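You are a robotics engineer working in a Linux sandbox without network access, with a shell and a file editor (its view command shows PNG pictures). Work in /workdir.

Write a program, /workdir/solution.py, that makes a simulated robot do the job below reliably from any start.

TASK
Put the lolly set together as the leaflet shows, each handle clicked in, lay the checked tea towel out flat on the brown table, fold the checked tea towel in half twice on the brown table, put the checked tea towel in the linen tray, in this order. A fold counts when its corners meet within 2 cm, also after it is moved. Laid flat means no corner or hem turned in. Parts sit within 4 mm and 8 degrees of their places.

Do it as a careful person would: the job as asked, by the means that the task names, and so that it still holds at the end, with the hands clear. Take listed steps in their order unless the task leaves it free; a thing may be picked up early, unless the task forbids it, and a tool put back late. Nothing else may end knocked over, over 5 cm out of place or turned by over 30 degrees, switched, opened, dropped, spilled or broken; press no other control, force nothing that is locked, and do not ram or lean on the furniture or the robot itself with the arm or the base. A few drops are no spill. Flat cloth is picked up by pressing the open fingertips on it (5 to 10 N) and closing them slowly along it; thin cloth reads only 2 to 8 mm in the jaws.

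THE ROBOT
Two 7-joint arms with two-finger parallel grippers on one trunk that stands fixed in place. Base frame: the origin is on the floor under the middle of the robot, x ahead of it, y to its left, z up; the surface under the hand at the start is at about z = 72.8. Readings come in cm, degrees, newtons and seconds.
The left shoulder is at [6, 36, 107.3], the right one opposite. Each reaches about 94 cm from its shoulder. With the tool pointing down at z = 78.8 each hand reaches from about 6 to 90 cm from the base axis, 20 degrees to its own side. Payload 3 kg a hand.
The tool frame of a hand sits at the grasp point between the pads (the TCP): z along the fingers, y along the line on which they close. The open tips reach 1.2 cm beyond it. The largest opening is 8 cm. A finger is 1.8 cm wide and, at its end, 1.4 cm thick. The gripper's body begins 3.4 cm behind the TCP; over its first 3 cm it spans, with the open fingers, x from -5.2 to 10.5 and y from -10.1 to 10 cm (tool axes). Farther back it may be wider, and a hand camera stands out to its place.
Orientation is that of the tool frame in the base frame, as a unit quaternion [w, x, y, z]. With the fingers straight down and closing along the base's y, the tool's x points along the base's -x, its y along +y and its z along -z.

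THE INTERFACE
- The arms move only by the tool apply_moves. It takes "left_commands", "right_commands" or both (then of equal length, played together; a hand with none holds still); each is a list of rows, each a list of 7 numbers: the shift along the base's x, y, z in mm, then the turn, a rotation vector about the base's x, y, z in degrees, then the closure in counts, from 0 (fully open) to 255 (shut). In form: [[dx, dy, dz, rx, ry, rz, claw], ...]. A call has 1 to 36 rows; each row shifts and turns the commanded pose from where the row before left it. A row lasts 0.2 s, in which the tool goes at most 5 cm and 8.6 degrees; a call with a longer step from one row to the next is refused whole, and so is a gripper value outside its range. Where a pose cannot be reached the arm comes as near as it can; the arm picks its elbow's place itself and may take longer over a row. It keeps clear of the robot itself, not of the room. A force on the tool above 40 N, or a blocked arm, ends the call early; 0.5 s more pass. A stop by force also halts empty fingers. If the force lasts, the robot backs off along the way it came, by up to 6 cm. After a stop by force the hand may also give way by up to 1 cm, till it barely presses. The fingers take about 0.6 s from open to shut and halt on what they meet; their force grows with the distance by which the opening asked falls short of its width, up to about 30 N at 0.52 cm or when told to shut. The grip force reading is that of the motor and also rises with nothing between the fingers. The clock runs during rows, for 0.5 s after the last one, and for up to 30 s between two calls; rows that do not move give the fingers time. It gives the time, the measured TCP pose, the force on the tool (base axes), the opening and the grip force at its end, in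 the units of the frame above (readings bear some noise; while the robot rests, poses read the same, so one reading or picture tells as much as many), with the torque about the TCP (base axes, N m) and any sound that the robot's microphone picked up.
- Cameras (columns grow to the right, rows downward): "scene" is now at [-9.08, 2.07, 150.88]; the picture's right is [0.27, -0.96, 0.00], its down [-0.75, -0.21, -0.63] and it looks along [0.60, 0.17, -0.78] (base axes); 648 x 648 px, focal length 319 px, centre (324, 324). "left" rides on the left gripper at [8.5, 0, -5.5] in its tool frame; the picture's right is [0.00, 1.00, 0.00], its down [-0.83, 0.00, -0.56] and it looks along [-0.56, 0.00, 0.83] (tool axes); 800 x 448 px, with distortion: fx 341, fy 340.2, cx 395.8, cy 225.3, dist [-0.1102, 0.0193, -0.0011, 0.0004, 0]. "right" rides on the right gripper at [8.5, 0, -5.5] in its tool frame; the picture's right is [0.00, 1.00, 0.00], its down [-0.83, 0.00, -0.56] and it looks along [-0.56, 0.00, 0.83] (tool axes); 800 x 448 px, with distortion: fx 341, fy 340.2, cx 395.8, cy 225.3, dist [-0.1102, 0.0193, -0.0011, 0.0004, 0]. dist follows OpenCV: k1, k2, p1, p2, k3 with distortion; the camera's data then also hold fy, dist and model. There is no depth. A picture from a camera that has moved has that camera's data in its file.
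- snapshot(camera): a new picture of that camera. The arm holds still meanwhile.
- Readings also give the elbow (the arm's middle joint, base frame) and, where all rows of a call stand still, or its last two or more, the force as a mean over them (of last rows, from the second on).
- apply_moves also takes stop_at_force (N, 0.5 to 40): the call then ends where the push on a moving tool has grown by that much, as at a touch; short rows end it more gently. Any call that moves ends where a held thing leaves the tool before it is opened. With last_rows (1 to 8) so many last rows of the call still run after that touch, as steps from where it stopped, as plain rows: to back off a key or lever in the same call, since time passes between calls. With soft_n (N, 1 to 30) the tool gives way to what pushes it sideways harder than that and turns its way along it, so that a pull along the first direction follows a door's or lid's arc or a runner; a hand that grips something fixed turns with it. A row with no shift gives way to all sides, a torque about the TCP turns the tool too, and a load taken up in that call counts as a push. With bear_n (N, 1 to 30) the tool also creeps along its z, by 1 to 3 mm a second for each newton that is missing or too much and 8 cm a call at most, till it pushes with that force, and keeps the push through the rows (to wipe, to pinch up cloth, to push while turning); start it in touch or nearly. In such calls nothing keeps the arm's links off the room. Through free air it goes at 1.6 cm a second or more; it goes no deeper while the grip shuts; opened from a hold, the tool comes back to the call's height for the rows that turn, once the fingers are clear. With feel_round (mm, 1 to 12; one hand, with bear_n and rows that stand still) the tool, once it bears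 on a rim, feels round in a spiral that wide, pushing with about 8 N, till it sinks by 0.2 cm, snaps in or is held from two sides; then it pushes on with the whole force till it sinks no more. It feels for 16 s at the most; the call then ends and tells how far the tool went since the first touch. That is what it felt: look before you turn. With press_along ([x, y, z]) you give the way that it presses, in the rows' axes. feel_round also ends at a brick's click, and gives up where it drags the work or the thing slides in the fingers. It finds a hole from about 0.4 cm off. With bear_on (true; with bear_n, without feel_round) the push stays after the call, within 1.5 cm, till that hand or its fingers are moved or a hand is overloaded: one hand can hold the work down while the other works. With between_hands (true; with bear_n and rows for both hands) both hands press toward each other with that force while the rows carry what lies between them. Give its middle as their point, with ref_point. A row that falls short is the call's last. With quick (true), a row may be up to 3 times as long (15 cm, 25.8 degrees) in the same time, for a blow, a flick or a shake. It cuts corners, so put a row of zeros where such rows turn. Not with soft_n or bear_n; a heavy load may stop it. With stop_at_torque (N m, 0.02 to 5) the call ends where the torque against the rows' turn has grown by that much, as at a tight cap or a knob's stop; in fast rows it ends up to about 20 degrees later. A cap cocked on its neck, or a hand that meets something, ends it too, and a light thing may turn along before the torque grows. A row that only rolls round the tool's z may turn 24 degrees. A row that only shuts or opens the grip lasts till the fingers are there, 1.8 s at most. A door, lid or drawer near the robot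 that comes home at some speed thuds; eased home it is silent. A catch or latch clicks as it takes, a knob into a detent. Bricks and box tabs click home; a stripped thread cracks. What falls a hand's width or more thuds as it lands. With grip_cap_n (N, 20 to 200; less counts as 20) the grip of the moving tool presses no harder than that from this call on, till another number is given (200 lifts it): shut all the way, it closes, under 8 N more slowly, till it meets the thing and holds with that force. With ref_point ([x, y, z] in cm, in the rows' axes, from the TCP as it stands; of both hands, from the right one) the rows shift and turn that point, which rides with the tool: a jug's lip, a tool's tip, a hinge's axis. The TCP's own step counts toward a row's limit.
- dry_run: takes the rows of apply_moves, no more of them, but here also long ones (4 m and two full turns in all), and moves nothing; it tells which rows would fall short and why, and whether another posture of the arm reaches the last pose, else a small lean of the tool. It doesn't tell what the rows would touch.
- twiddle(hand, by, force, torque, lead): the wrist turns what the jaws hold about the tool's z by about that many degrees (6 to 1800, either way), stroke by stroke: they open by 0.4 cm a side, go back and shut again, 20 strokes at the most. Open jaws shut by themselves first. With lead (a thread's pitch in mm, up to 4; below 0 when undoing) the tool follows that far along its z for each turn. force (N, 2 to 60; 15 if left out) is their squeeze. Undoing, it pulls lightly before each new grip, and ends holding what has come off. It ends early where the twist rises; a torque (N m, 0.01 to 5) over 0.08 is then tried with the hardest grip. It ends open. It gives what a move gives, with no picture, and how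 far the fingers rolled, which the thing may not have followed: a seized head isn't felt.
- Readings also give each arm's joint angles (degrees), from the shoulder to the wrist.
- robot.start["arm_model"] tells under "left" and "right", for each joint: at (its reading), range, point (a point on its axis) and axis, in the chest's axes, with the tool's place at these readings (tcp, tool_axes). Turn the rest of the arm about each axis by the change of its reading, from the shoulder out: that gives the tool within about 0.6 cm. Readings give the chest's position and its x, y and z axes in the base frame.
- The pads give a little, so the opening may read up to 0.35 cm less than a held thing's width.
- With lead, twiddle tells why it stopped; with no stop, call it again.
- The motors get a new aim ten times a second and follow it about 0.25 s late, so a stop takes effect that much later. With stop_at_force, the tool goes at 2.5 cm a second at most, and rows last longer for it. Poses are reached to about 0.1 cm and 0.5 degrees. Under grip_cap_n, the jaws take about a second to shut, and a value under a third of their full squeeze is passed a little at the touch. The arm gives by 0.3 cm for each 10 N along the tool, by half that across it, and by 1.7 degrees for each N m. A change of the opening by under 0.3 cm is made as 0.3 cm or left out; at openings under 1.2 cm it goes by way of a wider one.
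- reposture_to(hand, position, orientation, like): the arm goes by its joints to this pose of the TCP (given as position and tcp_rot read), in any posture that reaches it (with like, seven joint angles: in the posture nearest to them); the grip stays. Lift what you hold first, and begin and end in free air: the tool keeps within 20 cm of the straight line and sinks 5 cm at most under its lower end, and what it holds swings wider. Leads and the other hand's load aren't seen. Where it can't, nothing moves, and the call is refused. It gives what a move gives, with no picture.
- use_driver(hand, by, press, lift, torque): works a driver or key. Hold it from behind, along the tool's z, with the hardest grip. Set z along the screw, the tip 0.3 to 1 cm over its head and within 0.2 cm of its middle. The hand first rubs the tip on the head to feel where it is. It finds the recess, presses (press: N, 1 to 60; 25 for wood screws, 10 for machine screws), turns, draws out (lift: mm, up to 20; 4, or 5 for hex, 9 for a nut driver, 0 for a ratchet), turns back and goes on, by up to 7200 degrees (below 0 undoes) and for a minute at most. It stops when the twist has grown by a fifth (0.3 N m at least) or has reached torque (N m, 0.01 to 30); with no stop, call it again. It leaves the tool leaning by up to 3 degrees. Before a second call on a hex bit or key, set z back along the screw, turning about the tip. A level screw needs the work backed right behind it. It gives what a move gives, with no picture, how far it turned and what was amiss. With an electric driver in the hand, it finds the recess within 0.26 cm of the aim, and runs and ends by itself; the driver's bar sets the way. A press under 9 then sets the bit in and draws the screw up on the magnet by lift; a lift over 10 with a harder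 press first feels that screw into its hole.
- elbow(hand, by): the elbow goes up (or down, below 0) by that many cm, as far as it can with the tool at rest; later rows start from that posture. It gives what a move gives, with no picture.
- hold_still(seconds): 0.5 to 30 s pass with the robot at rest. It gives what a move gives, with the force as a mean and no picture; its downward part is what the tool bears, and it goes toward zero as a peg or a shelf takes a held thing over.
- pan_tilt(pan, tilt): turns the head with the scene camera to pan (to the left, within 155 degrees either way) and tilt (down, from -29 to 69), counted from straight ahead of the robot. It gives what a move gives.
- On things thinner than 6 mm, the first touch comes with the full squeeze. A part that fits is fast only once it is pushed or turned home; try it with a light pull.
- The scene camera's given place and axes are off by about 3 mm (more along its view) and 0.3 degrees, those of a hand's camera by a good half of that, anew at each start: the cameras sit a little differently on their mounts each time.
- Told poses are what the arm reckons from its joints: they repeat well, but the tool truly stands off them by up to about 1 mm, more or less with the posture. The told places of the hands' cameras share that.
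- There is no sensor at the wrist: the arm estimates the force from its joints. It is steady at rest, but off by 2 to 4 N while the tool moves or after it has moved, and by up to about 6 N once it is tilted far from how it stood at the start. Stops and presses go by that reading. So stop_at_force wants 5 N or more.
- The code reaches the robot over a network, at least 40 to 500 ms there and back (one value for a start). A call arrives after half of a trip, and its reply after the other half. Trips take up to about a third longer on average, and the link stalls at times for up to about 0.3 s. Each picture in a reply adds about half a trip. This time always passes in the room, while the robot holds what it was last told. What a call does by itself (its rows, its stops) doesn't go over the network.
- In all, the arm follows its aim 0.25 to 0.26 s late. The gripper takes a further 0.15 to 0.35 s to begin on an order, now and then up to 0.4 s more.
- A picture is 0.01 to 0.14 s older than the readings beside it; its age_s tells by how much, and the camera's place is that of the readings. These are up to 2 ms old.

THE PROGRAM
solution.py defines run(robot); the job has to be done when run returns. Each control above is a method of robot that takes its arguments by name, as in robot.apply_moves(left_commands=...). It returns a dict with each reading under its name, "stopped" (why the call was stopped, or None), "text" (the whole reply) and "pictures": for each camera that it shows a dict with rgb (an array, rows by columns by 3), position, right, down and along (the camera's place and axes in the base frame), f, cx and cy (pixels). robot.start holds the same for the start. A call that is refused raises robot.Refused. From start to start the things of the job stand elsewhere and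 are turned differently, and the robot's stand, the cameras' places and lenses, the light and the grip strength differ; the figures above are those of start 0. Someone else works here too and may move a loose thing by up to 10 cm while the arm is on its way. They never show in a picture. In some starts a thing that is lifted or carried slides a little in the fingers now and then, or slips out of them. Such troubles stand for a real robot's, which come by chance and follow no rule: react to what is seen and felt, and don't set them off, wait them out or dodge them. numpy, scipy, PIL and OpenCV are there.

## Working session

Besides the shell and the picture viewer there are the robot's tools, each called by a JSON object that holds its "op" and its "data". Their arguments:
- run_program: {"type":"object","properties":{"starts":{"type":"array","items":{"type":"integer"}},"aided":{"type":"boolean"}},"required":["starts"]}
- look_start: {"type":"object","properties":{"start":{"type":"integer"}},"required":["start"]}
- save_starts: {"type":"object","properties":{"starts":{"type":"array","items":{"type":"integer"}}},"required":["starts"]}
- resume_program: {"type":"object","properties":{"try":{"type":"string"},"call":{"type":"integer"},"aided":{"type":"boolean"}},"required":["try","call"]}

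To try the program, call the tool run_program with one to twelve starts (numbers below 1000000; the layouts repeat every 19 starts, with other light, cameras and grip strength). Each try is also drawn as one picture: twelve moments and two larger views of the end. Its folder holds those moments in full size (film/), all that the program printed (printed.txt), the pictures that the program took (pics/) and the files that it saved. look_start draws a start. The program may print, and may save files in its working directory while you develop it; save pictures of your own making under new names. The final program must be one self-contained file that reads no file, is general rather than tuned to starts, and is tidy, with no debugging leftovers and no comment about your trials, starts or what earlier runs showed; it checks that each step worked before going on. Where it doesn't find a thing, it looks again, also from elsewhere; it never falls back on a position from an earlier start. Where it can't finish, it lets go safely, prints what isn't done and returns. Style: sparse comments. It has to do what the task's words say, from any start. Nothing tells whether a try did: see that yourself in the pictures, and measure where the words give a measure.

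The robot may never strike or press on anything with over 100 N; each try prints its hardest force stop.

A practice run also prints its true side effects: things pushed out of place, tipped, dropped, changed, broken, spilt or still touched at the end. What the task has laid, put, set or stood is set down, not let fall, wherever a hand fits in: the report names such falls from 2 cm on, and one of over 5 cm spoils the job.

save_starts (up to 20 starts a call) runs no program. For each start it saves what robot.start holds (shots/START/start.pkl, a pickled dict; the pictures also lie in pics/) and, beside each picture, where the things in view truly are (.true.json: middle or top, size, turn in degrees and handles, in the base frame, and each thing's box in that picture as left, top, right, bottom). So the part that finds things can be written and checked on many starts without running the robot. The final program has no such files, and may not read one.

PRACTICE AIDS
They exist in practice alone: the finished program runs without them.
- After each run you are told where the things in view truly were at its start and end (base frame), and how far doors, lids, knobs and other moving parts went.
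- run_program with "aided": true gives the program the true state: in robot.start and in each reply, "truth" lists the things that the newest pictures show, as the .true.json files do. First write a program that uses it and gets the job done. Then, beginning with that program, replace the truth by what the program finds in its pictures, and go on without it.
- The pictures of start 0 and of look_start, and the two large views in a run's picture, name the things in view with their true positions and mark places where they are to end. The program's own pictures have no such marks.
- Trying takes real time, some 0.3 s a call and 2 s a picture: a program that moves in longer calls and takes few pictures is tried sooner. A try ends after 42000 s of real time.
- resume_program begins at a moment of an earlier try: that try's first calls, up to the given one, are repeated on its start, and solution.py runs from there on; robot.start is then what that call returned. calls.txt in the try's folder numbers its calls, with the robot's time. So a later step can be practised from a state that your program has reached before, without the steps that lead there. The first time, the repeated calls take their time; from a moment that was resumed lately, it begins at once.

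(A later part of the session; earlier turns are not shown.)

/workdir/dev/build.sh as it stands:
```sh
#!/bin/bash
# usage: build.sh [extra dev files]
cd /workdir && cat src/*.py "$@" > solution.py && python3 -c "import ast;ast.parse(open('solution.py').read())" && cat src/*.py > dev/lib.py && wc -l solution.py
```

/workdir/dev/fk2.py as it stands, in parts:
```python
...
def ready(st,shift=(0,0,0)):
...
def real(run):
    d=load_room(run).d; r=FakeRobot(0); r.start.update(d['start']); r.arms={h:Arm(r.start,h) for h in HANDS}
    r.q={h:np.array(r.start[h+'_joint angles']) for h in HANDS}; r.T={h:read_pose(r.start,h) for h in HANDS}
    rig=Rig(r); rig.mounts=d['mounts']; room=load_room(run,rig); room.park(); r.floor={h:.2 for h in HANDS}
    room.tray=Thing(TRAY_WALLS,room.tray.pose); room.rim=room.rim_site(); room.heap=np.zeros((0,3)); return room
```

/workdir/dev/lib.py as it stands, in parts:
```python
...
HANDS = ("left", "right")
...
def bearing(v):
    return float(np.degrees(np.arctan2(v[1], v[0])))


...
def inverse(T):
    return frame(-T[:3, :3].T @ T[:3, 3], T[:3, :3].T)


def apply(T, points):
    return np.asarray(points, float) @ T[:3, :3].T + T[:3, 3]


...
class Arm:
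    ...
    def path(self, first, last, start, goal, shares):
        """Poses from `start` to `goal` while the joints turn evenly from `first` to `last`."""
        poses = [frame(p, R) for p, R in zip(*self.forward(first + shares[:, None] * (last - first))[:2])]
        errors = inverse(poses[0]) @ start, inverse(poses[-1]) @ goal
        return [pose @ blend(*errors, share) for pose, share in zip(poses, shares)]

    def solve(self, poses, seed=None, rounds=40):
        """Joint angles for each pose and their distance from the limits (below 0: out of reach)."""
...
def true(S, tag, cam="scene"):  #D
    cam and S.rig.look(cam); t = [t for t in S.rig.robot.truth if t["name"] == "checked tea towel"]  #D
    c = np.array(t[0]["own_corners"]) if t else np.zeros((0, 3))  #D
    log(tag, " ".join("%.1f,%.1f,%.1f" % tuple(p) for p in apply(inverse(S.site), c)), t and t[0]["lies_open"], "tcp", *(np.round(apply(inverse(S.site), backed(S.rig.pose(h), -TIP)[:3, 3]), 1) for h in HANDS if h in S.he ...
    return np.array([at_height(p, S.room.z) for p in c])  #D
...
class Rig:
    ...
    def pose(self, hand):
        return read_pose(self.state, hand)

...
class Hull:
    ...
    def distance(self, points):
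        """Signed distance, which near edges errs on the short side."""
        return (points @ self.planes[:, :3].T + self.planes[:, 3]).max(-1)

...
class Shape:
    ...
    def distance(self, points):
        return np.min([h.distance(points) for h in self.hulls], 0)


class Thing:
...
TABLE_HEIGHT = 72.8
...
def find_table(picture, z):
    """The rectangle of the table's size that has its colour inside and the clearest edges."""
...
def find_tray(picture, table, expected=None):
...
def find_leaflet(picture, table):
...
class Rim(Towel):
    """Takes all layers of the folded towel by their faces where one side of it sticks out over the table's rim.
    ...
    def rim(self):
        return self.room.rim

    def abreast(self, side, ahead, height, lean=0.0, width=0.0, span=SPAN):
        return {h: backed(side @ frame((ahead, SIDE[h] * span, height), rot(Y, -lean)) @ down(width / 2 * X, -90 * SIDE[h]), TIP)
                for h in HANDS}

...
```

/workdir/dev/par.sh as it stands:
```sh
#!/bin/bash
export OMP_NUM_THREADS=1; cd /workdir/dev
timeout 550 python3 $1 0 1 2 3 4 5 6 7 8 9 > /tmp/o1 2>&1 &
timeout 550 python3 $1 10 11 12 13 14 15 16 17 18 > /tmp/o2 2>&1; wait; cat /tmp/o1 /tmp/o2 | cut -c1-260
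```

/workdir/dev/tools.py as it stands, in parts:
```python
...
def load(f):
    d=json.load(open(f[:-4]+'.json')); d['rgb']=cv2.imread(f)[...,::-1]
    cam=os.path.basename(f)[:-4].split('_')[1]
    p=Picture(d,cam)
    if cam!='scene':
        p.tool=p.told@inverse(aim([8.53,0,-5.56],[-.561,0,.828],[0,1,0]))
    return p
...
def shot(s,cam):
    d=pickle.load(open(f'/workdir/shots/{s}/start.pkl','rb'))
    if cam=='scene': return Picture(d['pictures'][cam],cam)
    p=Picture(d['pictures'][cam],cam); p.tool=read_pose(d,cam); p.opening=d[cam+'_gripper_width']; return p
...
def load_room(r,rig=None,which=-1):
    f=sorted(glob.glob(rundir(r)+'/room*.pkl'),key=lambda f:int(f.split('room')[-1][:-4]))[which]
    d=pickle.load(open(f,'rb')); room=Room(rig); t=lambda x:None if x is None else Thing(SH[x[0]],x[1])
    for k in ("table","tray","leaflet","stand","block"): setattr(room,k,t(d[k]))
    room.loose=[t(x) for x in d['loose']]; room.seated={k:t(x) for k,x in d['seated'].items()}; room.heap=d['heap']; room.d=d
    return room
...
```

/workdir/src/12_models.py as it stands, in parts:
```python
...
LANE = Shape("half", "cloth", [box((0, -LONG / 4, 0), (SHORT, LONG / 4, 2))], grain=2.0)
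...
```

```bash
cd /workdir; cat src/22_lolly.py
```

```text
# ---------------------------------------------------------------- the lolly set

class Assembly:
    """The right hand picks each part, the left holds it while the right takes it anew, the right sets it in."""

    def __init__(self, room):
        self.room, self.rig = room, room.rig
        self.misses = []

    def run(self):
        for _ in range(14):
            try:
                pictures = self.survey()
                if self.straighten(pictures):
                    continue
                if len(self.room.seated) == len(SEATS) and not self.make_room():
                    return
                for index in range(len(SEATS)):
                    if index not in self.room.seated:
                        self.fill(index)
            except Failure as trouble:
                print(f"Lolly set: {trouble}; looking again.")
                log("TROUBLE", trouble)  #D
                self.recover()
        raise Failure("the lolly set is not complete")

    def seat(self, index):
        return self.room.stand.pose @ SEATS[index][1]

    def survey(self):
        room, pictures = self.room, []
        for across, distance, yaws in ((-31, 50, (45, 0, -45)), (-8, 46, (60, 15)), (-45, 42, (20, -25)), (-31, 40, (75, -70))):
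            pictures += room.look_at("right", apply(room.table.pose, [24, across, 0]), distance, yaws)
            if not room.felt:
                room.feel_table(pictures)
            self.take_stock(pictures)
            log("stock", list(room.seated), " ".join(f"{t.shape.name[0]}{np.round(t.middle[:2], 1)}{angle_between(t.pose[:3, 2], Z):.0f}{'L' * t.leaning}" for t in [room.stand, room.block] + room.loose if t), room.z)  #D
            dump(room, f"room{CALLS[0]}.pkl")  #D
            if room.stand and len(room.loose) + len(room.seated) == len(SEATS):
                break
        if room.stand is None:
            raise Failure("the lolly stand was not found")
        return pictures

    def take_stock(self, pictures):
        room = self.room
        if room.stand and fit(room.stand, [(p, hiders(p, room.things())) for p in pictures], (0.6, 0.6, 0, 0, 0, 3)) < 0.6:
            room.stand = None
        room.block, room.loose, room.seated = None, [], {}
        room.stand = room.stand or find(STAND, pictures, room.table, room.things())
        if room.stand is None:
            return
        room.stand.pose[2, 3] = room.z
        room.block = find(BLOCK, pictures, room.table, room.things())
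        expected = [Thing(shape, self.seat(k)) for k, (shape, _) in enumerate(SEATS)]
        for index in reversed(range(len(SEATS))):
            if coverage(expected[index], pictures, room.things()) > 0.55:
                room.seated[index] = expected[index]
        for index in reversed(range(len(SEATS))):
            part = None if index in room.seated else find(SEATS[index][0], pictures, room.table, room.things())
            if part:
                room.loose.append(part)

    def straighten(self, pictures):
        """Sets a mould upright that leans in its hole; tells whether there was one."""
        room, rig = self.room, self.rig
        for index, part in room.seated.items():
            if part.shape is HANDLE or part.shape is MOULD and index + 3 not in room.seated:
                seen = Thing(part.shape, part.pose)
                fit(seen, [(p, hiders(p, room.things(part))) for p in pictures], (0, 0, 0, 5, 8, 0),
                    frame(at_height(part.middle, room.z + 4), part.pose[:3, :3]), (8, 5, 3))
                log("  lean", index, gap(seen.pose, part.pose)[1])  #D
                grasp = SETTINGS[part.shape][0]
                setting = self.setting_pose(index, grasp.pose, grasp.width + 1.6)
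                if gap(seen.pose, part.pose)[1] > 5.5 and setting:
                    rig.asked["right"] = grasp.width + (3.6 if part.shape is HANDLE else 2.2)
                    room.travel({"right": shifted(setting[0], 6 * Z)}, {"right": setting[1]})
                    if rig.probe("right", shifted(setting[0], 0.3 * Z), 0.5, 8):
                        raise Failure(f"the fingers met something on the way to a {part.shape.name}")
                    rig.grip("right", grasp.opening)
                    self.close_on("right", part, grasp)
                    self.let_go("right", 1.0)
                    return True
        return False

    def make_room(self):
        """Slides the finished set aside if it stands where the towel is to lie; tells whether it did."""
        room, rig, stand = self.room, self.rig, self.room.stand
        load = [stand, *room.seated.values()]
        sheet, lane = Thing(SHEET, room.towel_site(load)), Thing(LANE, room.rim_site(load))
        rim = stand.skin[np.abs(STAND.skin[:, 2] - 1) < 0.45]
        now = min(sheet.distance(rim).min(), lane.distance(rim).min() + 3)
        log("room", now)  #D
        if now > 9:
            return False
        others = [t for t in room.things() if t not in load]
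        points, moves = skin_of(others), []
        for x, y, turn in itertools.product(range(-30, 21, 2), range(-40, 1, 2), (0, 12, -12, 24, -24)):
            pose = frame(stand.pose[:3, 3] + [x, y, 0], rot(Z, turn) @ stand.pose[:3, :3])
            there = apply(pose @ inverse(stand.pose), rim)
            free = min(sheet.distance(there).min(), lane.distance(there).min() + 3, 12)
            if free > now + 2 and room.rim_distance(there).min() > 2.5:
                cost = np.hypot(x, y) + abs(turn) / 5 - 4 * free
                moves += [(cost, blend(stand.pose, pose, 0.5), pose), (cost + 3, shifted(pose, [-0.2 * x, -0.8 * y, 0]), pose)]
        plans = sorted((plan for g in SHIFTS[STAND] for plan in self.pick_plans("right", stand, [g])), key=lambda plan: plan[0])
        for _, bend, pose in sorted(moves, key=lambda move: move[0]):
            steps = [blend(a, b, share) @ inverse(stand.pose) for a, b in ((stand.pose, bend), (bend, pose))
                     for share in np.linspace(0.2, 1, 5)]
            if min(clearance(others, apply(step, rim)) for step in steps) < min(1.2, clearance(others, rim)):
                continue
            for plan in plans:
                tools = [step @ stand.pose @ plan[3].pose for step in steps]
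                joints, slack = rig.arms["right"].solve(tools + [backed(tools[-1], 9)], plan[4])
                if slack.min() > 6 and all(min(clearance(hand_parts(t, OPEN), points), room.arm_room("right", q, points)) > 0.6
                                           for t, q in zip(tools, joints)):
                    self.take(*plan[1:])
                    hold = room.carried.pop("right")[1]
                    log("slide stand", stand.middle, pose[:3, 3], gap(pose, stand.pose))  #D
                    rig.move("right", [shifted(p @ hold, 0.1 * Z) for p in (stand.pose, bend, pose)], speed=0.8, turn=2.0)
                    stand.pose = rig.pose("right") @ inverse(hold)
                    self.reseat()
                    self.let_go("right", 1.4)
                    return True
        return False

    def fill(self, index):
        shape = SEATS[index][0]
        settings = [g for g in SETTINGS[shape] if self.setting_pose(index, g.pose, g.width)]
        if not settings:
            raise Failure(f"the place of a {shape.name} is out of reach")
        relays = [Grasp(r.pose, r.width, r.cost + self.next_grasp(r, settings)[0]) for r in RELAYS[shape]]
        parts = [part for part in self.room.loose if part.shape is shape]
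        plans = [plan for part in parts for plan in self.pick_plans("right", part, PICKS[shape], relays)]
        if min((plan[0] for plan in plans), default=np.inf) > 1.0 + 0.5 * (shape is not HANDLE):
            shifts = [plan for part in parts for hand in HANDS for plan in self.pick_plans(hand, part, SHIFTS[shape])]
            if not shifts:
                raise Failure(f"no {shape.name} is within reach")
            self.pick(*min(shifts, key=lambda plan: plan[0])[1:])
            raise Failure(f"a {shape.name} has to be put down where there is more room")
        log("fill", index, "cost", min(plans, key=lambda plan: plan[0])[0])  #D
        self.pick(*min(plans, key=lambda plan: plan[0])[1:])
        self.hand_over("right", relays)
        self.hand_over("left", settings)
        self.insert(index)

    @staticmethod
    def next_grasp(held, choices):
        """The best grasp for the second hand beside the first, with its cost."""
        best = (np.inf, None)
        for grasp in sorted(choices, key=lambda g: g.cost):
            if grasp.cost >= best[0]:
                break
            cost = grasp.cost + tightness(hand_gap(held.pose, held.width, grasp.pose, grasp.width), 1.0)
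            if cost < best[0]:
                best = cost, grasp
        return best

    def pick_plans(self, hand, part, choices, relays=None):
        room, arm = self.room, self.rig.arms[hand]
        picks = [g for g in choices if (part.pose @ g.pose)[2, 2] < (-0.6 if relays else -0.45)]
        tools = [self.pick_pose(part, g) for g in picks]
        if not picks:
            return []
        joints, slack = arm.solve(tools)
        slack = np.minimum(slack, arm.solve([backed(t, 10) for t in tools], joints)[1])
        points, plans = room.obstacles(part), []
        costs = [g.cost + max(20 - s, 0) / 30 + 0.4 * sum(np.less(gap(tool, miss), (1.5, 20)).all() for miss in self.misses)
                 for g, s, tool in zip(picks, slack, tools)]
        for k in np.argsort(costs):
            if slack[k] < 4 or any(plan[0] <= costs[k] for plan in plans):
                continue
            parts = [p for back in (0, 3, 6, 10) for p in hand_parts(backed(tools[k], back), picks[k].opening)]
            free = min(clearance(parts, points), parts[2].lowest - room.z, room.arm_room(hand, joints[k], points))
            if gap(tools[k], part.pose @ picks[k].pose)[0] > 0.9 or free > 0 and clearance(parts, part.skin) < 0.15:
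                continue
            cost = costs[k] + tightness(free, 1.2) + 0.5 * (clearance(parts, room.heap) < 0)
            if np.isfinite(cost) and relays:
                cost += self.next_grasp(picks[k], relays)[0]
            if np.isfinite(cost):
                plans.append((cost, hand, part, picks[k], joints[k]))
        return plans

    def pick_pose(self, part, grasp):
        tool = part.pose @ grasp.pose
        lowest = min(f.lowest for f in fingers(tool, grasp.opening))
        return shifted(tool, max(0.0, self.room.z + 0.15 - lowest) * Z)

    def take(self, hand, part, grasp, joints):
        room, rig = self.room, self.rig
        log("  pick", hand, part.middle, grasp.pose[:3, 3], grasp.pose[:3, 2], grasp.width)  #D
        rig.asked[hand] = grasp.opening
        self.misses.append(self.pick_pose(part, grasp))
        room.travel({hand: backed(self.pick_pose(part, grasp), 10), OTHER[hand]: room.home(OTHER[hand])}, {hand: joints})
        planned = part.middle
        for back in (2.5, 0.0):
            picture = rig.look(hand)
            share = fit(part, [(picture, hiders(picture, room.things()))],
                        (0.4, 0.4, 0.2, 5, 5, 5) if part.leaning else (0.6, 0.6, 0.03, 0, 0, 6), reaches=(14, 8, 4, 3))
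            log("  pick look", round(share, 2), part.middle - planned)  #D
            if share < 0.45 or norm(planned - part.middle) > 0.9:
                raise Failure(f"a {part.shape.name} is not where it was")
            tool = backed(self.pick_pose(part, grasp), back)
            rig.probe(hand, tool, 0.5, 8)
            if not rig.is_at(hand, tool, 0.4):
                raise Failure(f"the fingers met something on the way to a {part.shape.name}")
        self.close_on(hand, part, grasp)
        self.misses.pop()

    def pick(self, hand, part, grasp, joints):
        room, rig = self.room, self.rig
        self.take(hand, part, grasp, joints)
        room.loose.remove(part)
        if clearance([room.stand], part.skin) < 0.5:
            # The stand's sides are open, and a part may reach under its top.
            points = skin_of(room.solids(hand, rig.pose(hand)))
            away = max((2.5 * heading(a) for a in range(0, 360, 20)), key=lambda by: clearance(room.things(), points + by))
            room.go({hand: shifted(rig.pose(hand), away + 0.1 * Z)}, speed=0.6)
        room.go({hand: shifted(rig.pose(hand), 2 * Z)}, speed=1.0)

    def close_on(self, hand, part, grasp):
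        width = self.rig.grip(hand, 0.0)
        log("  closed", hand, width, grasp.width, self.rig.force(hand))  #D
        if not max(grasp.width - 0.5, 0.05) < width < grasp.span + 0.4:
            self.rig.grip(hand, grasp.opening)
            raise Failure(f"the {hand} hand did not get hold of a {part.shape.name}")
        self.room.carried[hand] = part.shape, inverse(part.pose) @ self.rig.pose(hand)

    def watch(self, hand, pictures):
        """Finds how the part truly sits in the hand, where it may have slid or turned."""
        room, rig = self.room, self.rig
        shape, hold = room.carried[hand]
        tool = pictures[0].tool
        views = [(p, hiders(p, room.things()) + hand_parts(rig.pose(OTHER[p.camera]), rig.opening(OTHER[p.camera])))
                 for p in pictures]
        note('watch', hand=hand, shape=shape.name, hold=hold, n=len(pictures), poses={h: rig.pose(h) for h in HANDS}, openings={h: rig.opening(h) for h in HANDS}, things=[(t.shape.name, t.pose) for t in room.things()])  #D
        best, top = None, 0.0
        slides = [(0, 0, 0)] + list(itertools.product((0, 0.7, -0.7), (0, 0.7, -0.5), (0, 18, -18)))[1:]
        for x, z, turn in slides:
            part = Thing(shape, tool @ twist([x, 0, z, 0, turn, 0]) @ inverse(hold))
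            share = fit(part, views, (0.3, 0.08, 0.3, 1.5, 6, 1.5), tool, (14, 8, 5, 3), shape is MOULD)
            if share > top + 0.08:
                best, top = part, share
            if top > 0.72:
                break
        if top < 0.4:
            raise Failure(f"the {shape.name} is not to be seen in the {hand} hand")
        slip = inverse(tool) @ best.pose @ hold  #D
        log("  watch", hand, round(top, 2), slip[:3, 3], rotvec(slip[:3, :3]), (x, z, turn))  #D
        room.carried[hand] = shape, inverse(best.pose) @ tool
        return best

    def meeting(self, giver, shape, holds):
        """A pose of the part, low over the middle of the table, at which both hands reach their holds with ease."""
        room, rig = self.room, self.rig
        spots, rim, free = room.free_spots((44, 78), (-26, 24))
        ground = (0.45 * np.maximum(20 - rim, 0) + 0.35 * np.maximum(8 - free, 0) + 0.05 * norm(spots[:, :2] - [56, 0])
                  + 0.05 * norm((spots - rig.place(giver))[:, :2]))
        left, right = holds["left"][:3, 2], holds["right"][:3, 2]
        level = aim((0, 0, 0), -Z, Y)[:3, :3] @ aim((0, 0, 0), right + left + 1e-3, right - left)[:3, :3].T
        body = skin_of([p for h in HANDS for back in (0, 5, 10) for p in hand_parts(backed(holds[h], back), 5.0)])
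        body = 1.5 * np.unique(np.round((np.vstack([body, shape.skin]) - shape.middle) / 1.5), axis=0)
        relief, poses, costs = room.relief(), [], []
        for yaw, pitch, roll in itertools.product((0, 20, -20, 40, -40), (0, 18, -18, 36), (0, 15, -15)):
            R = rot(Z, yaw) @ rot(Y, -pitch) @ rot(X, roll) @ level
            low = (body @ R.T)[body @ R[2] < 9]
            heights = (relief(spots[:, None] + low) - low[:, 2]).max(1)
            here = ground + heights + 0.02 * (abs(yaw) + abs(pitch) + abs(roll))
            for _ in range(5):
                k = here.argmin()
                poses.append(frame(spots[k] + heights[k] * Z - R @ shape.middle, R))
                costs.append(here[k])
                here[norm(spots - spots[k]) < 9] = np.inf
        costs, joints, withdrawn = np.array(costs), {}, {}
        for hand in HANDS:
            tools = [pose @ holds[hand] for pose in poses]
            joints[hand], slack = rig.arms[hand].solve(tools)
            withdrawn[hand], spare = rig.arms[hand].solve([backed(t, 13) for t in tools], joints[hand])
            slack = np.minimum(slack, spare)
            costs += np.where(slack < 8, np.inf, 0.3 * np.maximum(22 - slack, 0))
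            costs += 0.01 * np.abs(joints[hand] - rig.joints(hand)).max(1)
        points = room.obstacles()
        for k in np.argsort(costs)[:np.isfinite(costs).sum()]:
            chosen = {h: joints[h][k] for h in HANDS}
            if min(room.room_between(chosen), *(room.arm_room(h, q[h][k], points) for h in HANDS for q in (joints, withdrawn))) > 2:
                return poses[k], chosen
        raise Failure("the hands find no place to meet")

    def hand_over(self, giver, choices):
        room, rig, taker = self.room, self.rig, OTHER[giver]
        shape, hold = room.carried[giver]
        _, grasp = self.next_grasp(Grasp(hold, rig.opening(giver), 0), choices)
        if grasp is None:
            raise Failure(f"the {shape.name} leaves no room for the {taker} hand")
        pose, joints = self.meeting(giver, shape, {giver: hold, taker: grasp.pose})
        log("  meet", giver, round(_, 2), apply(pose, shape.middle) - room.z * Z, "rim", round(room.rim_distance(pose[None, :3, 3])[0]), grasp.pose[:3, 3], grasp.pose[:3, 2])  #D
        rig.asked[taker] = grasp.opening
        room.travel({giver: pose @ hold, taker: backed(pose @ grasp.pose, 13)}, joints)
        room.go({taker: backed(pose @ grasp.pose, 6)}, speed=2.0)
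        part = self.watch(giver, [rig.look(giver), rig.look(taker)])
        tool = part.pose @ grasp.pose
        if hand_gap(rig.pose(giver), rig.opening(giver), tool, grasp.width) < 0.05:
            raise Failure(f"the {shape.name} has slid too far in the {giver} hand")
        room.go({taker: backed(tool, 2)}, speed=2.0, settle=0)
        if rig.probe(taker, tool, 0.5, 8) and not rig.is_at(taker, tool, 0.3):
            raise Failure(f"the {taker} hand met something on the way to the {shape.name}")
        self.close_on(taker, part, grasp)
        rig.grip(giver, rig.opening(giver) + 2 * JAW_ROOM)
        del room.carried[giver]
        room.go({giver: backed(rig.pose(giver), 13)}, speed=2.5)

    def setting_pose(self, index, hold, width):
        """The easiest tool pose, with its joints, that puts a part held in this way in its seat."""
        room, arm = self.room, self.rig.arms["right"]
        tools = [self.seat(index) @ turn @ hold for turn in symmetries(SEATS[index][0])]
        joints, slack = arm.solve(tools)
        slack = np.minimum(slack, arm.solve([shifted(t, 9 * Z) for t in tools], joints)[1])
        points, costs = room.obstacles(room.seated.get(index)), []
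        for tool, q, s in zip(tools, joints, slack):
            free = min(room.hand_room(hand_parts(tool, width + 1.0), points), room.arm_room("right", q, points))
            costs.append(np.inf if s < 3 else tightness(free, 0.8) + max(25 - s, 0) / 20
                         + np.abs(q - self.rig.joints("right")).max() / 600)
        k = int(np.argmin(costs))
        return (tools[k], joints[k]) if np.isfinite(costs[k]) else None

    def follow_stand(self, picture, others):
        room, before = self.room, self.room.stand.pose
        views = [(picture, hiders(picture, room.things() + others))]
        share = fit(room.stand, views, (0.4, 0.4, 0, 0, 0, 2), reaches=(12, 6, 4, 3))
        log("  stand", round(share, 2), room.stand.pose[:3, 3] - before[:3, 3], gap(room.stand.pose, before)[1])  #D
        if share < 0.45:
            raise Failure("the stand is not where it was")
        self.reseat()

    def reseat(self):
        for index, part in self.room.seated.items():
            part.pose = self.seat(index)

    def insert(self, index):
        room, rig = self.room, self.rig
        shape, hold = room.carried["right"]
        setting = self.setting_pose(index, hold, rig.opening("right"))
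        if setting is None:
            raise Failure(f"the {shape.name} cannot be set in as it is held")
        turn = inverse(self.seat(index)) @ setting[0] @ inverse(hold)

        def goal(height):
            return shifted(self.seat(index) @ turn @ room.carried["right"][1], height * Z)

        room.travel({"right": goal(DEPTHS[shape] + 2.2), "left": room.home("left")}, {"right": setting[1]})
        for height in (DEPTHS[shape] + 0.9, DEPTHS[shape] + 0.4):
            picture = rig.look("right")
            self.follow_stand(picture, [self.watch("right", [picture])])
            room.go({"right": goal(height)}, speed=1.0)
        blocked = rig.probe("right", goal(0.4), 0.5, 8) and not rig.is_at("right", goal(0.4), 0.6)
        log("  in", rig.place("right") - goal(0)[:3, 3], rig.force("right"), blocked)  #D
        if blocked:
            rig.send({"right": [rig.row("right")] * 2}, bear_n=8, feel_round=5, press_along=[0, 0, -1])
            log("  felt", rig.place("right") - goal(0)[:3, 3], extra(rig))  #D
            if rig.place("right")[2] > goal(DEPTHS[shape] - 1.2)[2, 3]:
                raise Failure(f"the {shape.name} does not go into its place")
        if shape is HANDLE:
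            self.click(goal(0))
        else:
            rig.probe("right", goal(-1.0), 0.12, 7)
        log("  home", rig.place("right") - goal(0)[:3, 3], rig.force("right"), extra(rig)[:12])  #D
        if abs(rig.place("right")[2] - goal(0)[2, 3]) > 0.55:
            raise Failure(f"the {shape.name} does not sit in its place")
        self.let_go("right", 1.0)
        room.seated[index] = Thing(shape, self.seat(index))

    def click(self, home):
        rig = self.rig
        for force in (28, 34):
            if rig.place("right")[2] > home[2, 3] + 0.6:
                rig.send({"right": [rig.row("right")] * 2}, bear_n=force - 4, feel_round=4, press_along=[0, 0, -1])
                log("  felt plug", rig.place("right") - home[:3, 3], extra(rig))  #D
            if not rig.heard("snap", "click"):
                rig.move("right", shifted(rig.pose("right"), -2.8 * Z), speed=0.12, stop_at_force=force)
            if rig.heard("snap", "click"):
                return
        raise Failure("a handle did not click in")

    def let_go(self, hand, by):
        self.rig.grip(hand, min(self.rig.opening(hand) + by, OPEN))
        self.room.carried.pop(hand, None)
        self.room.go({hand: backed(self.rig.pose(hand), 9)}, speed=2.0)

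    def put_down(self, hand):
        """Sets the part in a hand on a free place of the table, as nearly at rest as the hold allows."""
        room, rig = self.room, self.rig
        shape, hold = room.carried[hand]
        stances = []
        for rest, turn, share in itertools.product(shape.rests, symmetries(shape), np.linspace(0, 1, 7)):
            tool = rest @ turn @ hold
            tilt = share * angle_between(tool[:3, 2], -Z)
            tool = frame(R=rot(np.cross(tool[:3, 2], -Z), tilt)) @ tool
            part = Thing(shape, tool @ inverse(hold))
            tool = shifted(tool, -at_height(part.middle, part.lowest))
            *tips, body = hand_parts(tool, rig.opening(hand) + 1.0)
            if min(body.lowest - 0.8, *(tip.lowest + 0.3 for tip in tips)) > 0 and tool[2, 2] < -0.45:
                stances.append((tilt + 20 * tool[2, 2], tool))
        stance = min(stances, key=lambda s: s[0], default=(0, down(TIP * Z)))[1]
        spots, rim, free = room.free_spots((38, 70), (-58, 12))
        worth = np.minimum(free, 13) + np.minimum(rim, 9) - 0.05 * norm(spots[:, :2] - [52, -25])
        worth -= np.maximum(norm((spots - rig.arms[hand].shoulder)[:, :2]) - 70, 0)
        tools = [frame(spot, rot(Z, yaw)) @ stance for spot in spots[np.argsort(-worth)[:60:4]] for yaw in range(0, 360, 20)]
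        joints, slack = rig.arms[hand].solve(tools)
        points = room.obstacles()
        costs = np.array([tightness(clearance(hand_parts(t, OPEN), points), 3.0) for t in tools]) + np.arange(len(tools)) / 200
        for k in np.argsort(costs + np.maximum(25 - slack, 0) / 20):
            if slack[k] > 4 and np.isfinite(costs[k]) and room.arm_room(hand, joints[k], points) > 1:
                room.travel({hand: shifted(tools[k], 3 * Z), OTHER[hand]: room.home(OTHER[hand])}, {hand: joints[k]})
                rig.probe(hand, shifted(tools[k], -1.0 * Z), 0.3, 6)
                log("  put down", hand, tools[k][:3, 3], rig.place(hand), tools[k][:3, 2])  #D
                return self.let_go(hand, 4.0)
        raise Failure(f"there is no room to put the {shape.name} down")

    def recover(self):
        room, rig = self.room, self.rig
        rig.rest()
        holders = [hand for hand in room.carried if rig.opening(hand) > 0.06][:1]
        room.carried = {hand: room.carried[hand] for hand in holders}
        for hand in set(HANDS) - set(holders):
            if rig.asked[hand] == 0:
                rig.grip(hand, rig.opening(hand) + 2 * JAW_ROOM)
            rig.move(hand, backed(rig.pose(hand), 8), speed=2.0)
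        for hand in holders:
            if room.hand_room(room.solids(hand, rig.pose(hand)), room.obstacles()) < 1:
                rig.move(hand, shifted(rig.pose(hand), 5 * Z), speed=1.5)
            self.put_down(hand)
        room.park()
        room.find_furniture()


def tightness(room, enough):
    return np.inf if room < 0.12 else 2 * max(1 - room / enough, 0) ** 2
```

```bash
cd /workdir/dev; cat ../runs/086_start16/printed.txt | cut -c1-250; sed -n 392,402p ../runs/086_start16/calls.txt; cat > m26.py <<'E'
from fk2 import *
for r in ['086_start10']:
    room=real(r); R=Rim(room)
    for span in (10.5,8):
      for lean in (0,-10,-20,10,20):
        print(span,lean,[[round(room.rig.arms[h].solve(R.abreast(R.rim,*s,lean,0,span)[h])[1][0]) for h in HANDS] for s in ((-4,6),(-4,-1.2),(2,-1),(-4,35.6),(-4,28))])
    print([room.rig.arms['left'].solve(R.abreast(R.rim,*s)['left'])[0].round() for s in ((-4,6),(2,-1))], room.rig.arms['left'].low, room.rig.arms['left'].high)
E
python3 m26.py; cat m15.py
```

```text
Lolly set: the right hand met something on the way to the mould; looking again.
Lolly set: a handle did not click in; looking again.
Lolly set: a move was stopped: stopped in row 24 (right hand): the held thing left the tool; the commanded pose is now the measured one; looking again.
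Lolly set: a move was stopped: stopped in row 22 (right hand): the held thing left the tool; the commanded pose is now the measured one; looking again.
Lolly set: a move was stopped: stopped in row 19 (right hand): the held thing left the tool; the commanded pose is now the measured one; looking again.
Lolly set: a handle has to be put down where there is more room; looking again.
Not done: a move was stopped: stopped in row 19 (right hand): the held thing left the tool; the commanded pose is now the measured one
392 919.6 s apply_moves
393 921.2 s apply_moves
394 922.6 s hold_still
395 924.5 s apply_moves
396 929.8 s apply_moves
397 936.1 s apply_moves
10.5 0 [[-14, 36], [2, 40], [9, 49], [14, 48], [4, 41]]
10.5 -10 [[1, 42], [7, 45], [14, 56], [19, 55], [9, 48]]
10.5 -20 [[7, 49], [13, 52], [20, 57], [23, 62], [15, 55]]
10.5 10 [[-17, 32], [0, 34], [6, 39], [9, 41], [-3, 35]]
10.5 20 [[-14, 35], [15, 23], [21, 27], [5, 35], [-17, 30]]
8 0 [[-5, 39], [5, 43], [11, 52], [16, 51], [7, 44]]
8 -10 [[4, 45], [11, 49], [17, 59], [21, 58], [12, 51]]
8 -20 [[10, 52], [16, 55], [22, 56], [25, 65], [17, 58]]
8 10 [[7, 36], [3, 37], [9, 41], [11, 44], [2, 38]]
8 20 [[8, 37], [17, 26], [23, 30], [7, 39], [-8, 33]]
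[array([[ 26.,  -1.,  -0., 174.,  -1.,   3., -48.]]), array([[ 19.,  23.,  -0., 165.,   0.,  -8., -56.]])] [-164.  -99. -164.    6. -164.  -33. -209.] [164.  99. 164. 174. 164. 179. 119.]
from fake import *
lib.LOGFILE[0]=open('/dev/null','w')
lib.tell=lib.true=lib.errs=lambda *a:None; lib.PAR={}
class O:
    def __init__(s,*a): pass
    def corner_like(s,tip,inward,w): return Corner(tip,inward,90)
    def span(s,c,d): return c.tip+d*c.inward,5
    def square(s,t,i): return t
    def reach(s,t,i): return 0
lib.Outline=O
def pr(s,h,g,*a): s.move(h,g); return False
Rig.probe=pr
lib.locate_tray=lambda room:room.park()
def take(s,hand,part,grasp,joints):
    s.room.travel({hand:backed(s.pick_pose(part,grasp),10)},{hand:joints}); s.rig.move(hand,s.pick_pose(part,grasp)); s.room.carried[hand]=part.shape,inverse(part.pose)@s.rig.pose(hand)
Assembly.take=take
for st in map(int,sys.argv[1:]):
    t0=time.time()
    room=fake_room(st); room.loose=[]; rig=room.rig; rig.robot.floor={h:.2 for h in HANDS}; out=[]
    A=Assembly(room); room.seated={k:Thing(s,A.seat(k)) for k,(s,_) in enumerate(SEATS)}
    for _ in range(3):
        if not A.make_room(): break
        out.append('M'); room.park()
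    room.tray=Thing(TRAY_WALLS,room.tray.pose); home=room.tray.pose; room.rim=room.rim_site()
    S=Folding(room); R=Rim(room); out.append(f'rim{room.rim[:2,3].round()} free {Thing(LANE,room.rim).distance(room.stand.skin).min():.0f},{Thing(LANE,room.rim).distance(room.block.skin).min():.0f},{Thing(SHEET,S.site).distance(room.stand.skin).min():.0f}')
    lib.log=lambda *a: setattr(lib,'LAST',a) or out.append(' '.join(str(np.round(x,1) if not isinstance(x,(str,list)) else x) for x in a)) if a[0] in('berth','PARK escape') or a[0]=='fold options' and min(a[1],default=9e9)>1e9 else None
    pinch=S.pinch; carry=S.carry; follow=R.follow
    rb=lambda:room.room_between({x:rig.joints(x) for x in HANDS})
    ln=lambda:'/'.join(f'{angle_between(rig.pose(h)[:3,2],-Z):.0f}' for h in HANDS)
    def p2(g):
        pinch(g); out.append(f'P{ln()}<{rb():.0f}>')
    def c2(*a,**k):
        carry(*a,**k); out.append((ln() if ln()!='0/0' else '')+(f'<{rb():.0f}>' if rb()<4 else '.'))
    def f2(*a,**k):
        follow(*a,**k); c=min(clearance(room.solids(h,rig.pose(h)),room.obstacles(room.tray)) for h in HANDS)
        if c<2.5 or rb()<2: out.append(f'!{a[-1][:2]}{c:.1f}<{rb():.0f}>')
    S.pinch=p2; S.carry=c2; R.follow=f2
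    try:
        c,_=Spreading(room).measure(apply(S.site,CORNERS))
        side,hm=S.near_end(S.check_half(S.fold_once(c))); out.append(f'slide{np.round(gap(side,room.rim))}'); side=R.fold_again(side,hm); R.draw_out(side); b=R.berth(); room.park(); slide_tray(room,b@frame(R=rot(Z,90)))
        R.lay_in(b); room.park(); slide_tray(room,home)
    except Failure as e:
        import traceback; out.append('FAIL '+str(e)[:20]+str([f.name for f in traceback.extract_tb(e.__traceback__)][1:])+str([rig.place(h).round() for h in HANDS]))
    print(st,' '.join(out),round(time.time()-t0),flush=True)
```

```bash
cd /workdir; python3 - <<'E'
import json,glob,collections
D=collections.defaultdict(list)
for d in sorted(glob.glob('shots/*'),key=lambda s:int(s.split('/')[1])):
    s=int(d.split('/')[1]); L=json.load(open(d+'/pics/000_scene.true.json')); L=L if isinstance(L,list) else L.get('things')
    t=[t for t in L if t['name']=='brown table'][0]
    D[s%19].append((s,t.get('top',t.get('centre')),t.get('yaw')))
for k in sorted(D): print(k,D[k])
E
```

```text
Traceback (most recent call last):
  File "<stdin>", line 4, in <module>
FileNotFoundError: [Errno 2] No such file or directory: 'shots/0/pics/000_scene.true.json'
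```

```bash
cd /workdir; ls shots shots/0 shots/0/pics; cd dev; cat > w6.py <<'E'
from tools import *
import collections
D=collections.defaultdict(dict)
for d in sorted(glob.glob('/workdir/runs/*')):
    s=int(d.split('start')[1]); fs=glob.glob(d+'/room*.pkl')
    if not fs or os.path.exists(d+'/room0.pkl'): continue
    try: room=load_room(os.path.basename(d))
    except Exception as e: continue
    T=room.table.pose; l=apply(inverse(T),[0,0,0]); D[s%19][s]=(round(-l[0]),round(-l[1]),round(bearing(T[:3,0])),round(T[2,3]))
for k in sorted(D): print(k,D[k])
E
python3 w6.py
```

```text
shots:
0
1
10
11
12
13
14
15
16
17
18
2
3
4
5
6
7
8
9

shots/0:
pics
start.pkl

shots/0/pics:
000_left.json
000_left.png
000_right.json
000_right.png
000_scene.json
000_scene.png
0 {0: (37, 11, 11, 74)}
1 {1: (42, 10, -9, 73)}
2 {2: (37, 2, 2, 73)}
3 {3: (37, -1, 10, 72), 22: (43, 3, 10, 74)}
4 {4: (35, 14, -12, 72)}
5 {5: (31, 10, -11, 73), 24: (35, 14, -11, 72)}
6 {6: (35, 12, 12, 73)}
7 {7: (42, -2, -10, 73)}
8 {8: (35, -3, -1, 72)}
9 {9: (27, -4, -1, 72)}
10 {10: (40, 11, 15, 73)}
11 {11: (35, 3, 13, 74)}
12 {12: (45, 3, -12, 73)}
13 {13: (41, 8, 6, 73)}
14 {14: (42, -1, -11, 73)}
15 {15: (41, 11, -13, 73)}
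16 {16: (39, 20, -14, 72)}
17 {17: (39, 12, 8, 73)}
18 {18: (41, -5, -10, 73)}
```

{"op": "save_starts", "data": {"starts": [28,47,66,85,104,29,48,67,86,105,25,44,63,31,50,69,19,38,57,30]}}

```text
shots/28: start.pkl, 
shots/47: start.pkl, 
shots/66: start.pkl, 
shots/85: start.pkl, 
shots/104: start.pkl, 
shots/29: start.pkl, 
shots/48: start.pkl, 
shots/67: start.pkl, 
shots/86: start.pkl, 
shots/105: start.pkl, 
shots/25: start.pkl, 
shots/44: start.pkl, 
shots/63: start.pkl, 
shots/31: start.pkl, pics/000_scene.true.json, pics/000_right.true.json, pics/000_left.true.json
shots/50: start.pkl, pics/000_scene.true.json, pics/000_right.true.json, pics/000_left.true.json
shots/69: start.pkl, pics/000_scene.true.json, pics/000_right.true.json, pics/000_left.true.json
shots/19: start.pkl, 
shots/38: start.pkl, 
shots/57: start.pkl, 
shots/30: start.pkl, 
```

```bash
cd /workdir/dev; cat > w7.py <<'E'
from tools import *
for s in sorted(map(int,os.listdir('/workdir/shots')),key=lambda s:(s%19,s)):
    if s%19 not in (9,10,6,12,0,11): continue
    p=shot(s,'scene'); t=find_table(p,TABLE_HEIGHT)
    if t is None: print(s,None); continue
    l=apply(inverse(t.pose),[0,0,0]); tr=find_tray(p,t); lf=find_leaflet(p,t)
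    print(s%19,s,round(-l[0]),round(-l[1]),round(bearing(t.pose[:3,0])),*[x and apply(inverse(t.pose),x.pose[:3,3])[:2].round() for x in (tr,lf)])
E
python3 w7.py
```

```text
[0 0s 2r] tray shares [0.95]
0 0 37 11 11 [28. 43.] [ 48. -36.]
[0 0s 3r] tray shares [0.75]
0 19 34 11 10 [28. 43.] [ 49. -35.]
[0 0s 4r] tray shares [0.31]
0 38 35 12 10 None [ 50. -35.]
[0 0s 6r] tray shares [0.76]
0 57 35 14 9 [28. 43.] [ 50. -35.]
[0 0s 7r] tray shares [0.79]
6 6 35 10 12 [24. 48.] [ 59. -32.]
[0 0s 8r] tray shares [0.77]
6 25 34 12 12 [23. 45.] [ 58. -33.]
[0 0s 10r] tray shares [0.69]
6 44 35 11 13 [24. 45.] [ 58. -34.]
[0 0s 11r] tray shares [0.74]
6 63 34 8 14 [27. 46.] [ 59. -34.]
[0 0s 12r] tray shares [0.79]
9 9 27 -4 -1 [31. 43.] [ 55. -27.]
[0 0s 13r] tray shares [0.85]
9 28 27 -4 -1 [31. 44.] [ 55. -27.]
[0 0s 15r] tray shares [0.89]
9 47 41 3 -2 [32. 43.] [ 58. -29.]
[0 0s 16r] tray shares [0.87]
9 66 28 -4 -2 [31. 44.] [ 57. -27.]
[0 0s 17r] tray shares [0.94]
9 85 28 -2 -1 [31. 44.] [ 55. -28.]
[0 0s 19r] tray shares [0.93]
9 104 36 6 -1 [32. 44.] [ 57. -27.]
[0 0s 20r] tray shares [0.76]
10 10 40 11 13 [28. 49.] [ 61. -35.]
[0 0s 21r] tray shares [0.91]
10 29 40 12 13 [29. 50.] [ 60. -34.]
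[0 0s 22r] tray shares [0.9]
10 48 40 15 13 [29. 46.] [ 61. -39.]
[0 0s 24r] tray shares [0.87]
10 67 40 11 15 [30. 48.] [ 59. -37.]
[0 0s 25r] tray shares [0.85]
10 86 40 14 13 [29. 46.] [ 61. -38.]
[0 0s 26r] tray shares [0.8]
10 105 39 9 16 [33. 48.] [ 60. -37.]
[0 0s 28r] tray shares [0.97]
11 11 35 4 13 [29. 42.] [ 50. -37.]
[0 0s 29r] tray shares [0.92]
11 30 34 3 14 [30. 42.] [ 49. -37.]
[0 0s 30r] tray shares [0.97]
12 12 45 3 -12 [23. 44.] [ 56. -31.]
[0 0s 31r] tray shares [0.92]
12 31 44 2 -12 [22. 44.] [ 57. -32.]
[0 0s 33r] tray shares [0.75]
12 50 44 3 -13 [22. 44.] [46. 21.]
[0 0s 34r] tray shares [0.66]
12 69 44 1 -10 [25. 44.] [51. 23.]
```

```bash
cd /workdir/dev; python3 - <<'E'
import json
for s in (12,31,50,69):
    L=json.load(open(f'/workdir/shots/{s}/pics/000_scene.true.json')); L=L if isinstance(L,list) else L.get('things')
    print(s,[(t['name'][-7:],t.get('centre')) for t in L if t['name'] in('lolly set leaflet','checked tea towel','drying block','lolly stand')])
E
cat ../src/16_world.py | sed -n 60,135p; sed -n 20,45p ../src/12_models.py
```

```text
12 [('y stand', [54.6, -48.9, 75.2]), ('a towel', [65.9, -8.3, 75.2]), ('g block', [67.5, -51.6, 74.6]), ('leaflet', [93.2, -49.8, 86.3])]
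31 [('y stand', [54.6, -48.9, 74.3]), ('a towel', [65.9, -8.3, 74.4]), ('g block', [67.5, -51.6, 73.7])]
50 [('y stand', [54.6, -48.9, 74.3]), ('a towel', [65.9, -8.3, 74.3]), ('g block', [67.5, -51.6, 73.7])]
69 [('y stand', [54.6, -48.9, 76.0]), ('a towel', [65.9, -8.3, 76.0]), ('g block', [67.5, -51.6, 75.4])]
        plan = Plan(frame(z * Z, rot(Z, turn)), (5, 140), (-110, 110), 0.5)
        laid = plan.lay(picture, looks)
        score = 2 * cv2.blur(laid[..., 3], (140, 256))
        for axis, length, half in ((1, 256, 70), (0, 140, 128)):
            smooth = cv2.blur(laid, (1, 25) if axis else (25, 1))
            step = np.tanh(norm((np.roll(smooth, 2, axis) - np.roll(smooth, -2, axis))[..., :3]) / 0.6)
            for side in (-1, 1):
                edge = ndimage.uniform_filter1d(step * np.roll(smooth[..., 3], 3 * side, axis), length, 1 - axis)
                score += np.roll(edge, -side * half, axis)
        score = score[134:-134, 76:-76]
        row, column = np.unravel_index(score.argmax(), score.shape)
        found.append((score.max(), turn, plan.place([column + 7.5, row + 134])))
    score, turn, front = max(found, key=lambda f: f[0])
    return Thing(TABLE, frame(front, rot(Z, turn))) if score > 1.6 else None


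def find_tray(picture, table, expected=None):
    plan = Plan(table.pose, (0, 70), (-68, 68), 0.5)
    wood = cv2.GaussianBlur(plan.lay(picture, colour_map(picture, "wood"), 2.5), (0, 0), 1.5) > 0.35
    wood = largest(morph(ndimage.binary_fill_holes(wood), cv2.MORPH_OPEN, 3), wood)
    trays = [Thing(TRAY, expected.pose)] if expected else []
    if wood.sum() > 1600:
        middle, turn, _, _ = rectangle(plan.place(cells_of(wood)))
        trays.append(Thing(TRAY, frame(middle, rot(Z, turn))))
    shares = [fit(tray, [(picture, hiders(picture))], (2, 2, 0, 0, 0, 5)) for tray in trays]
    log("tray shares", np.array(shares))  #D
    return trays[np.argmax(shares)] if max(shares, default=0) > 0.4 else None


def find_leaflet(picture, table):
    plan = Plan(table.pose, (25, 66), (-64, 64), 0.5)
    covered = (plan.lay(picture, colour_map(picture, "pale")) > 0.5) & ~(plan.lay(picture, towel_map(picture)) > 0.5)
    sheet = largest(morph(morph(covered, cv2.MORPH_CLOSE, 1), cv2.MORPH_OPEN, 1))
    lines = np.flatnonzero(sheet.any(1))
    if len(lines) < 40:
        return None
    foot = plan.place(np.column_stack([sheet[lines].argmax(1), lines]))
    on_line = max((np.abs((foot - a) @ np.cross(unit(b - a), Z)) < 0.6 for a, b in zip(foot, foot[25:])), key=np.sum)
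    first, last = foot[on_line][[0, -1]]
    along = unit(last - first)
    leaflet = Thing(LEAFLET, aim(last - 21 * along + 9.65 * np.cross(along, Z), Z, np.cross(along, Z)))
    fit(leaflet, [(picture, ())], (1, 1, 0, 0, 0, 2), reaches=(5, 3))
    return leaflet


def find_heap(picture, table):
    """Points that fill the crumpled towel."""
    plan = Plan(table.pose, (0, 70), (-50, 64), 1.5)
    footprint = plan.lay(picture, towel_map(picture)) > 0.5
    return np.vstack([plan.points[footprint & (plan.lay(picture, towel_map(picture), z) > 0.5)] + z * Z for z in (0.5, 2, 3.5)])


def coverage(thing, pictures, others):
    """Share of the thing's unhidden outside that shows its colour."""
    inner = thing.middle + 0.85 * (thing.skin - thing.middle)
    seen = [np.zeros(1)]
    for picture in pictures:
        shown = picture.inside(picture.project(inner))
        for other in hiders(picture, others):
            shown &= other.entry(picture.eye, inner, 0.1) > 1
        if shown.any():
            seen.append(sample(colour_map(picture, thing.shape.colour), picture.project(inner[shown])))
    return float(np.concatenate(seen).mean())


def hiders(picture, things=()):
    return list(things) + ([] if picture.tool is None else fingers(picture.tool, picture.opening))


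def shadow(picture, things, grow=2):
    canvas = np.zeros((picture.height, picture.width), np.uint8)
    for thing in things:
        thing.draw(picture, canvas)
    return morph(canvas, cv2.MORPH_DILATE, grow)


TRAY = Shape("tray", "wood", [rounded(31.0, 23.0, 1.0, 0, 3.5)], grain=1.5)
TRAY_WALLS = Shape("tray", "wood", [box((s * 14.9, -11.5, 0), (s * 15.5, 11.5, 3.5)) for s in (-1, 1)]
                   + [box((-15.5, s * 10.9, 0), (15.5, s * 11.5, 3.5)) for s in (-1, 1)], grain=1.0)
LEAFLET = Shape("leaflet", "pale", [taper((0, 19.3, 42.0), (26.5, 0.3, 42.0))], grain=2.0)
TABLE = Shape("table", "brown", [box((0, -64, -3), (70, 64, 0))], grain=30.0)
PLATE = Shape("plate", "black", [box((-15, -52, 70), (16.5, 52, 74))], grain=30.0)
LONG, SHORT = 52.0, 35.0
DIAGONAL = float(np.hypot(LONG, SHORT))
CORNERS = np.array([(1, 1, 0), (1, -1, 0), (-1, -1, 0), (-1, 1, 0)]) * [SHORT / 2, LONG / 2, 0]
SHEET = Shape("towel", "cloth", [taper((0, SHORT, LONG), (2, SHORT, LONG))], grain=2.0)
LANE = Shape("half", "cloth", [box((0, -LONG / 4, 0), (SHORT, LONG / 4, 2))], grain=2.0)
PACKET = Shape("quarter", "cloth", [box((0, -LONG / 4, 0), (SHORT / 2, LONG / 4, 2))], grain=2.0)
TABLE_HEIGHT = 72.8
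HALF = np.sign(CORNERS) * [LONG / 4, SHORT / 2, 0] + (2.5 - LONG / 4) * X
HALF_DROP, FOLD_BIAS = 23.5, 0.3
TRAY_FLOOR = 0.6
JAW_ROOM = 0.7

SEATS = ([(MOULD, frame((x, 0, 0.8))) for x in (-5.6, 0, 5.6)]
         + [(HANDLE, frame((x, 0, 2.95))) for x in (-5.6, 0, 5.6)]
         + [(FUNNEL, frame((0, 5.4, 1.65)))])
DEPTHS = {MOULD: 3.4, HANDLE: 5.05, FUNNEL: 2.55}

PAD = Shape("pad", "black", [Hull([(s * x, y, z) for s in (-1, 1) for y in (0.0, 1.02)
                                   for x, z in ((0.8, -0.56), (0.8, 0.95), (0.7, 1.14), (0.52, 1.22))])])
FINGER = Shape("finger", "pale",
```

View /workdir/shots/50/pics/000_scene.png

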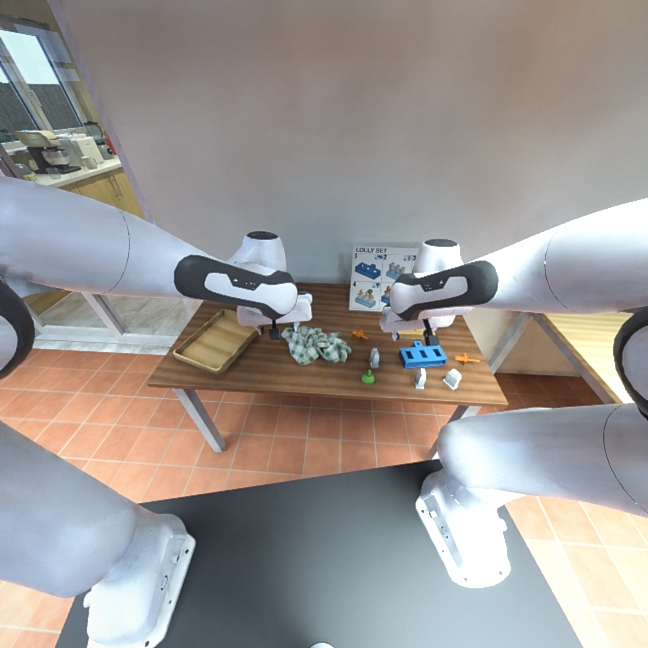

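```bash
cd /workdir/dev; sed -i 's/LONG, SHORT = 52.0, 35.0/LONG, SHORT = 51.4, 35.4/' ../src/12_models.py; ./build.sh; cat > m26.py <<'E'
from fk2 import *
for st in map(int,sys.argv[1:]):
    room=ready(st); R=Rim(room); a=room.rig.arms['left']
    front = apply(inverse(room.table.pose), 15 * X)[1]
    print(st,room.rim[:2,3].round(),'left',round(apply(inverse(room.table.pose),room.rim[:3,3])[1]-front),'span',round(a.span(apply(room.rim,[-3,10.5,0]))),'free',[round(Thing(LANE,room.rim).distance(t.skin).min()) for t in (room.stand,room.block,room.leaflet,room.tray)],[min(round(room.rig.arms[h].solve(R.abreast(R.rim,*s)[h])[1][0]) for h in HANDS) for s in ((-4,6),(-3,1),(-3,-1.2),(2.1,6),(-4,35.4),(-4,28),(-.45,3,35,8,15.5),(-.45,-3,35,8,15.5),(-.3,.4,35),(5,6,35))])
E
./par.sh m26.py
```

```text
2742 solution.py
0 [36.  4.] left 0 span 33 free [14, 4, 4, 31] [6, 10, 12, 13, 21, 13, 13, 19, 21, 20]
1 [40. -4.] left 0 span 44 free [18, 9, 13, 25] [13, 16, 18, 20, 26, 19, 20, 22, 26, 27]
2 [35.  0.] left 0 span 36 free [25, 15, 16, 16] [11, 15, 16, 19, 25, 17, 19, 24, 24, 25]
3 [36.  4.] left 0 span 34 free [22, 16, 11, 20] [7, 11, 13, 14, 21, 13, 14, -22, 21, 21]
4 [33. -4.] left 0 span 39 free [19, 7, 10, 21] [4, 8, 10, 10, 18, 10, 11, 17, 19, 18]
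5 [30. -3.] left 0 span 36 free [19, 10, 14, 25] [1, 5, 7, 6, 17, 8, 7, 14, 16, 14]
6 [33.  5.] left 1 span 31 free [12, 4, 15, 30] [2, 6, 8, 8, 19, 10, 8, 14, 16, 15]
7 [41. -4.] left 0 span 45 free [31, 22, 13, 14] [13, 17, 18, 20, 26, 18, 20, 22, 26, 27]
8 [34. -0.] left 0 span 36 free [27, 20, 9, 14] [9, 14, 15, 17, 23, 15, 18, 23, 24, 24]
9 [26. -0.] left 0 span 31 free [29, 22, 8, 14] [2, 6, 8, 7, 16, 7, 9, 15, 17, 16]
10 [36. 15.] left 9 span 27 free [28, 4, 15, 25] [-14, 1, 3, 4, 14, 4, -33, 5, 11, 13]
11 [32.  9.] left 5 span 27 free [29, 16, 4, 14] [-17, -2, 2, 2, 15, 5, 3, 9, 11, 10]
12 [43. -6.] left 0 span 48 free [27, 19, 13, 14] [14, 18, 19, 22, 28, 20, 22, 23, 27, 28]
13 [40.  3.] left 0 span 38 free [18, 8, 5, 29] [14, 18, 19, 22, 28, 20, 22, 23, 27, 28]
14 [40. -5.] left 0 span 45 free [30, 22, 13, 10] [11, 15, 17, 19, 25, 17, -3, -14, -3, 8]
15 [40. -6.] left 0 span 45 free [20, 10, 13, 20] [10, 14, 15, 17, 24, 16, 17, 21, 23, 24]
16 [38. -2.] left 4 span 42 free [16, 4, 13, 24] [12, 16, 18, 18, 25, 17, -17, -28, 21, 25]
17 [38.  3.] left 0 span 36 free [12, 4, 9, 27] [10, 14, 16, 18, 24, 16, 18, -18, 24, 24]
18 [39. -5.] left 0 span 44 free [35, 24, 11, 5] [10, 14, 16, 18, 25, 17, 18, 22, 24, 24]
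```

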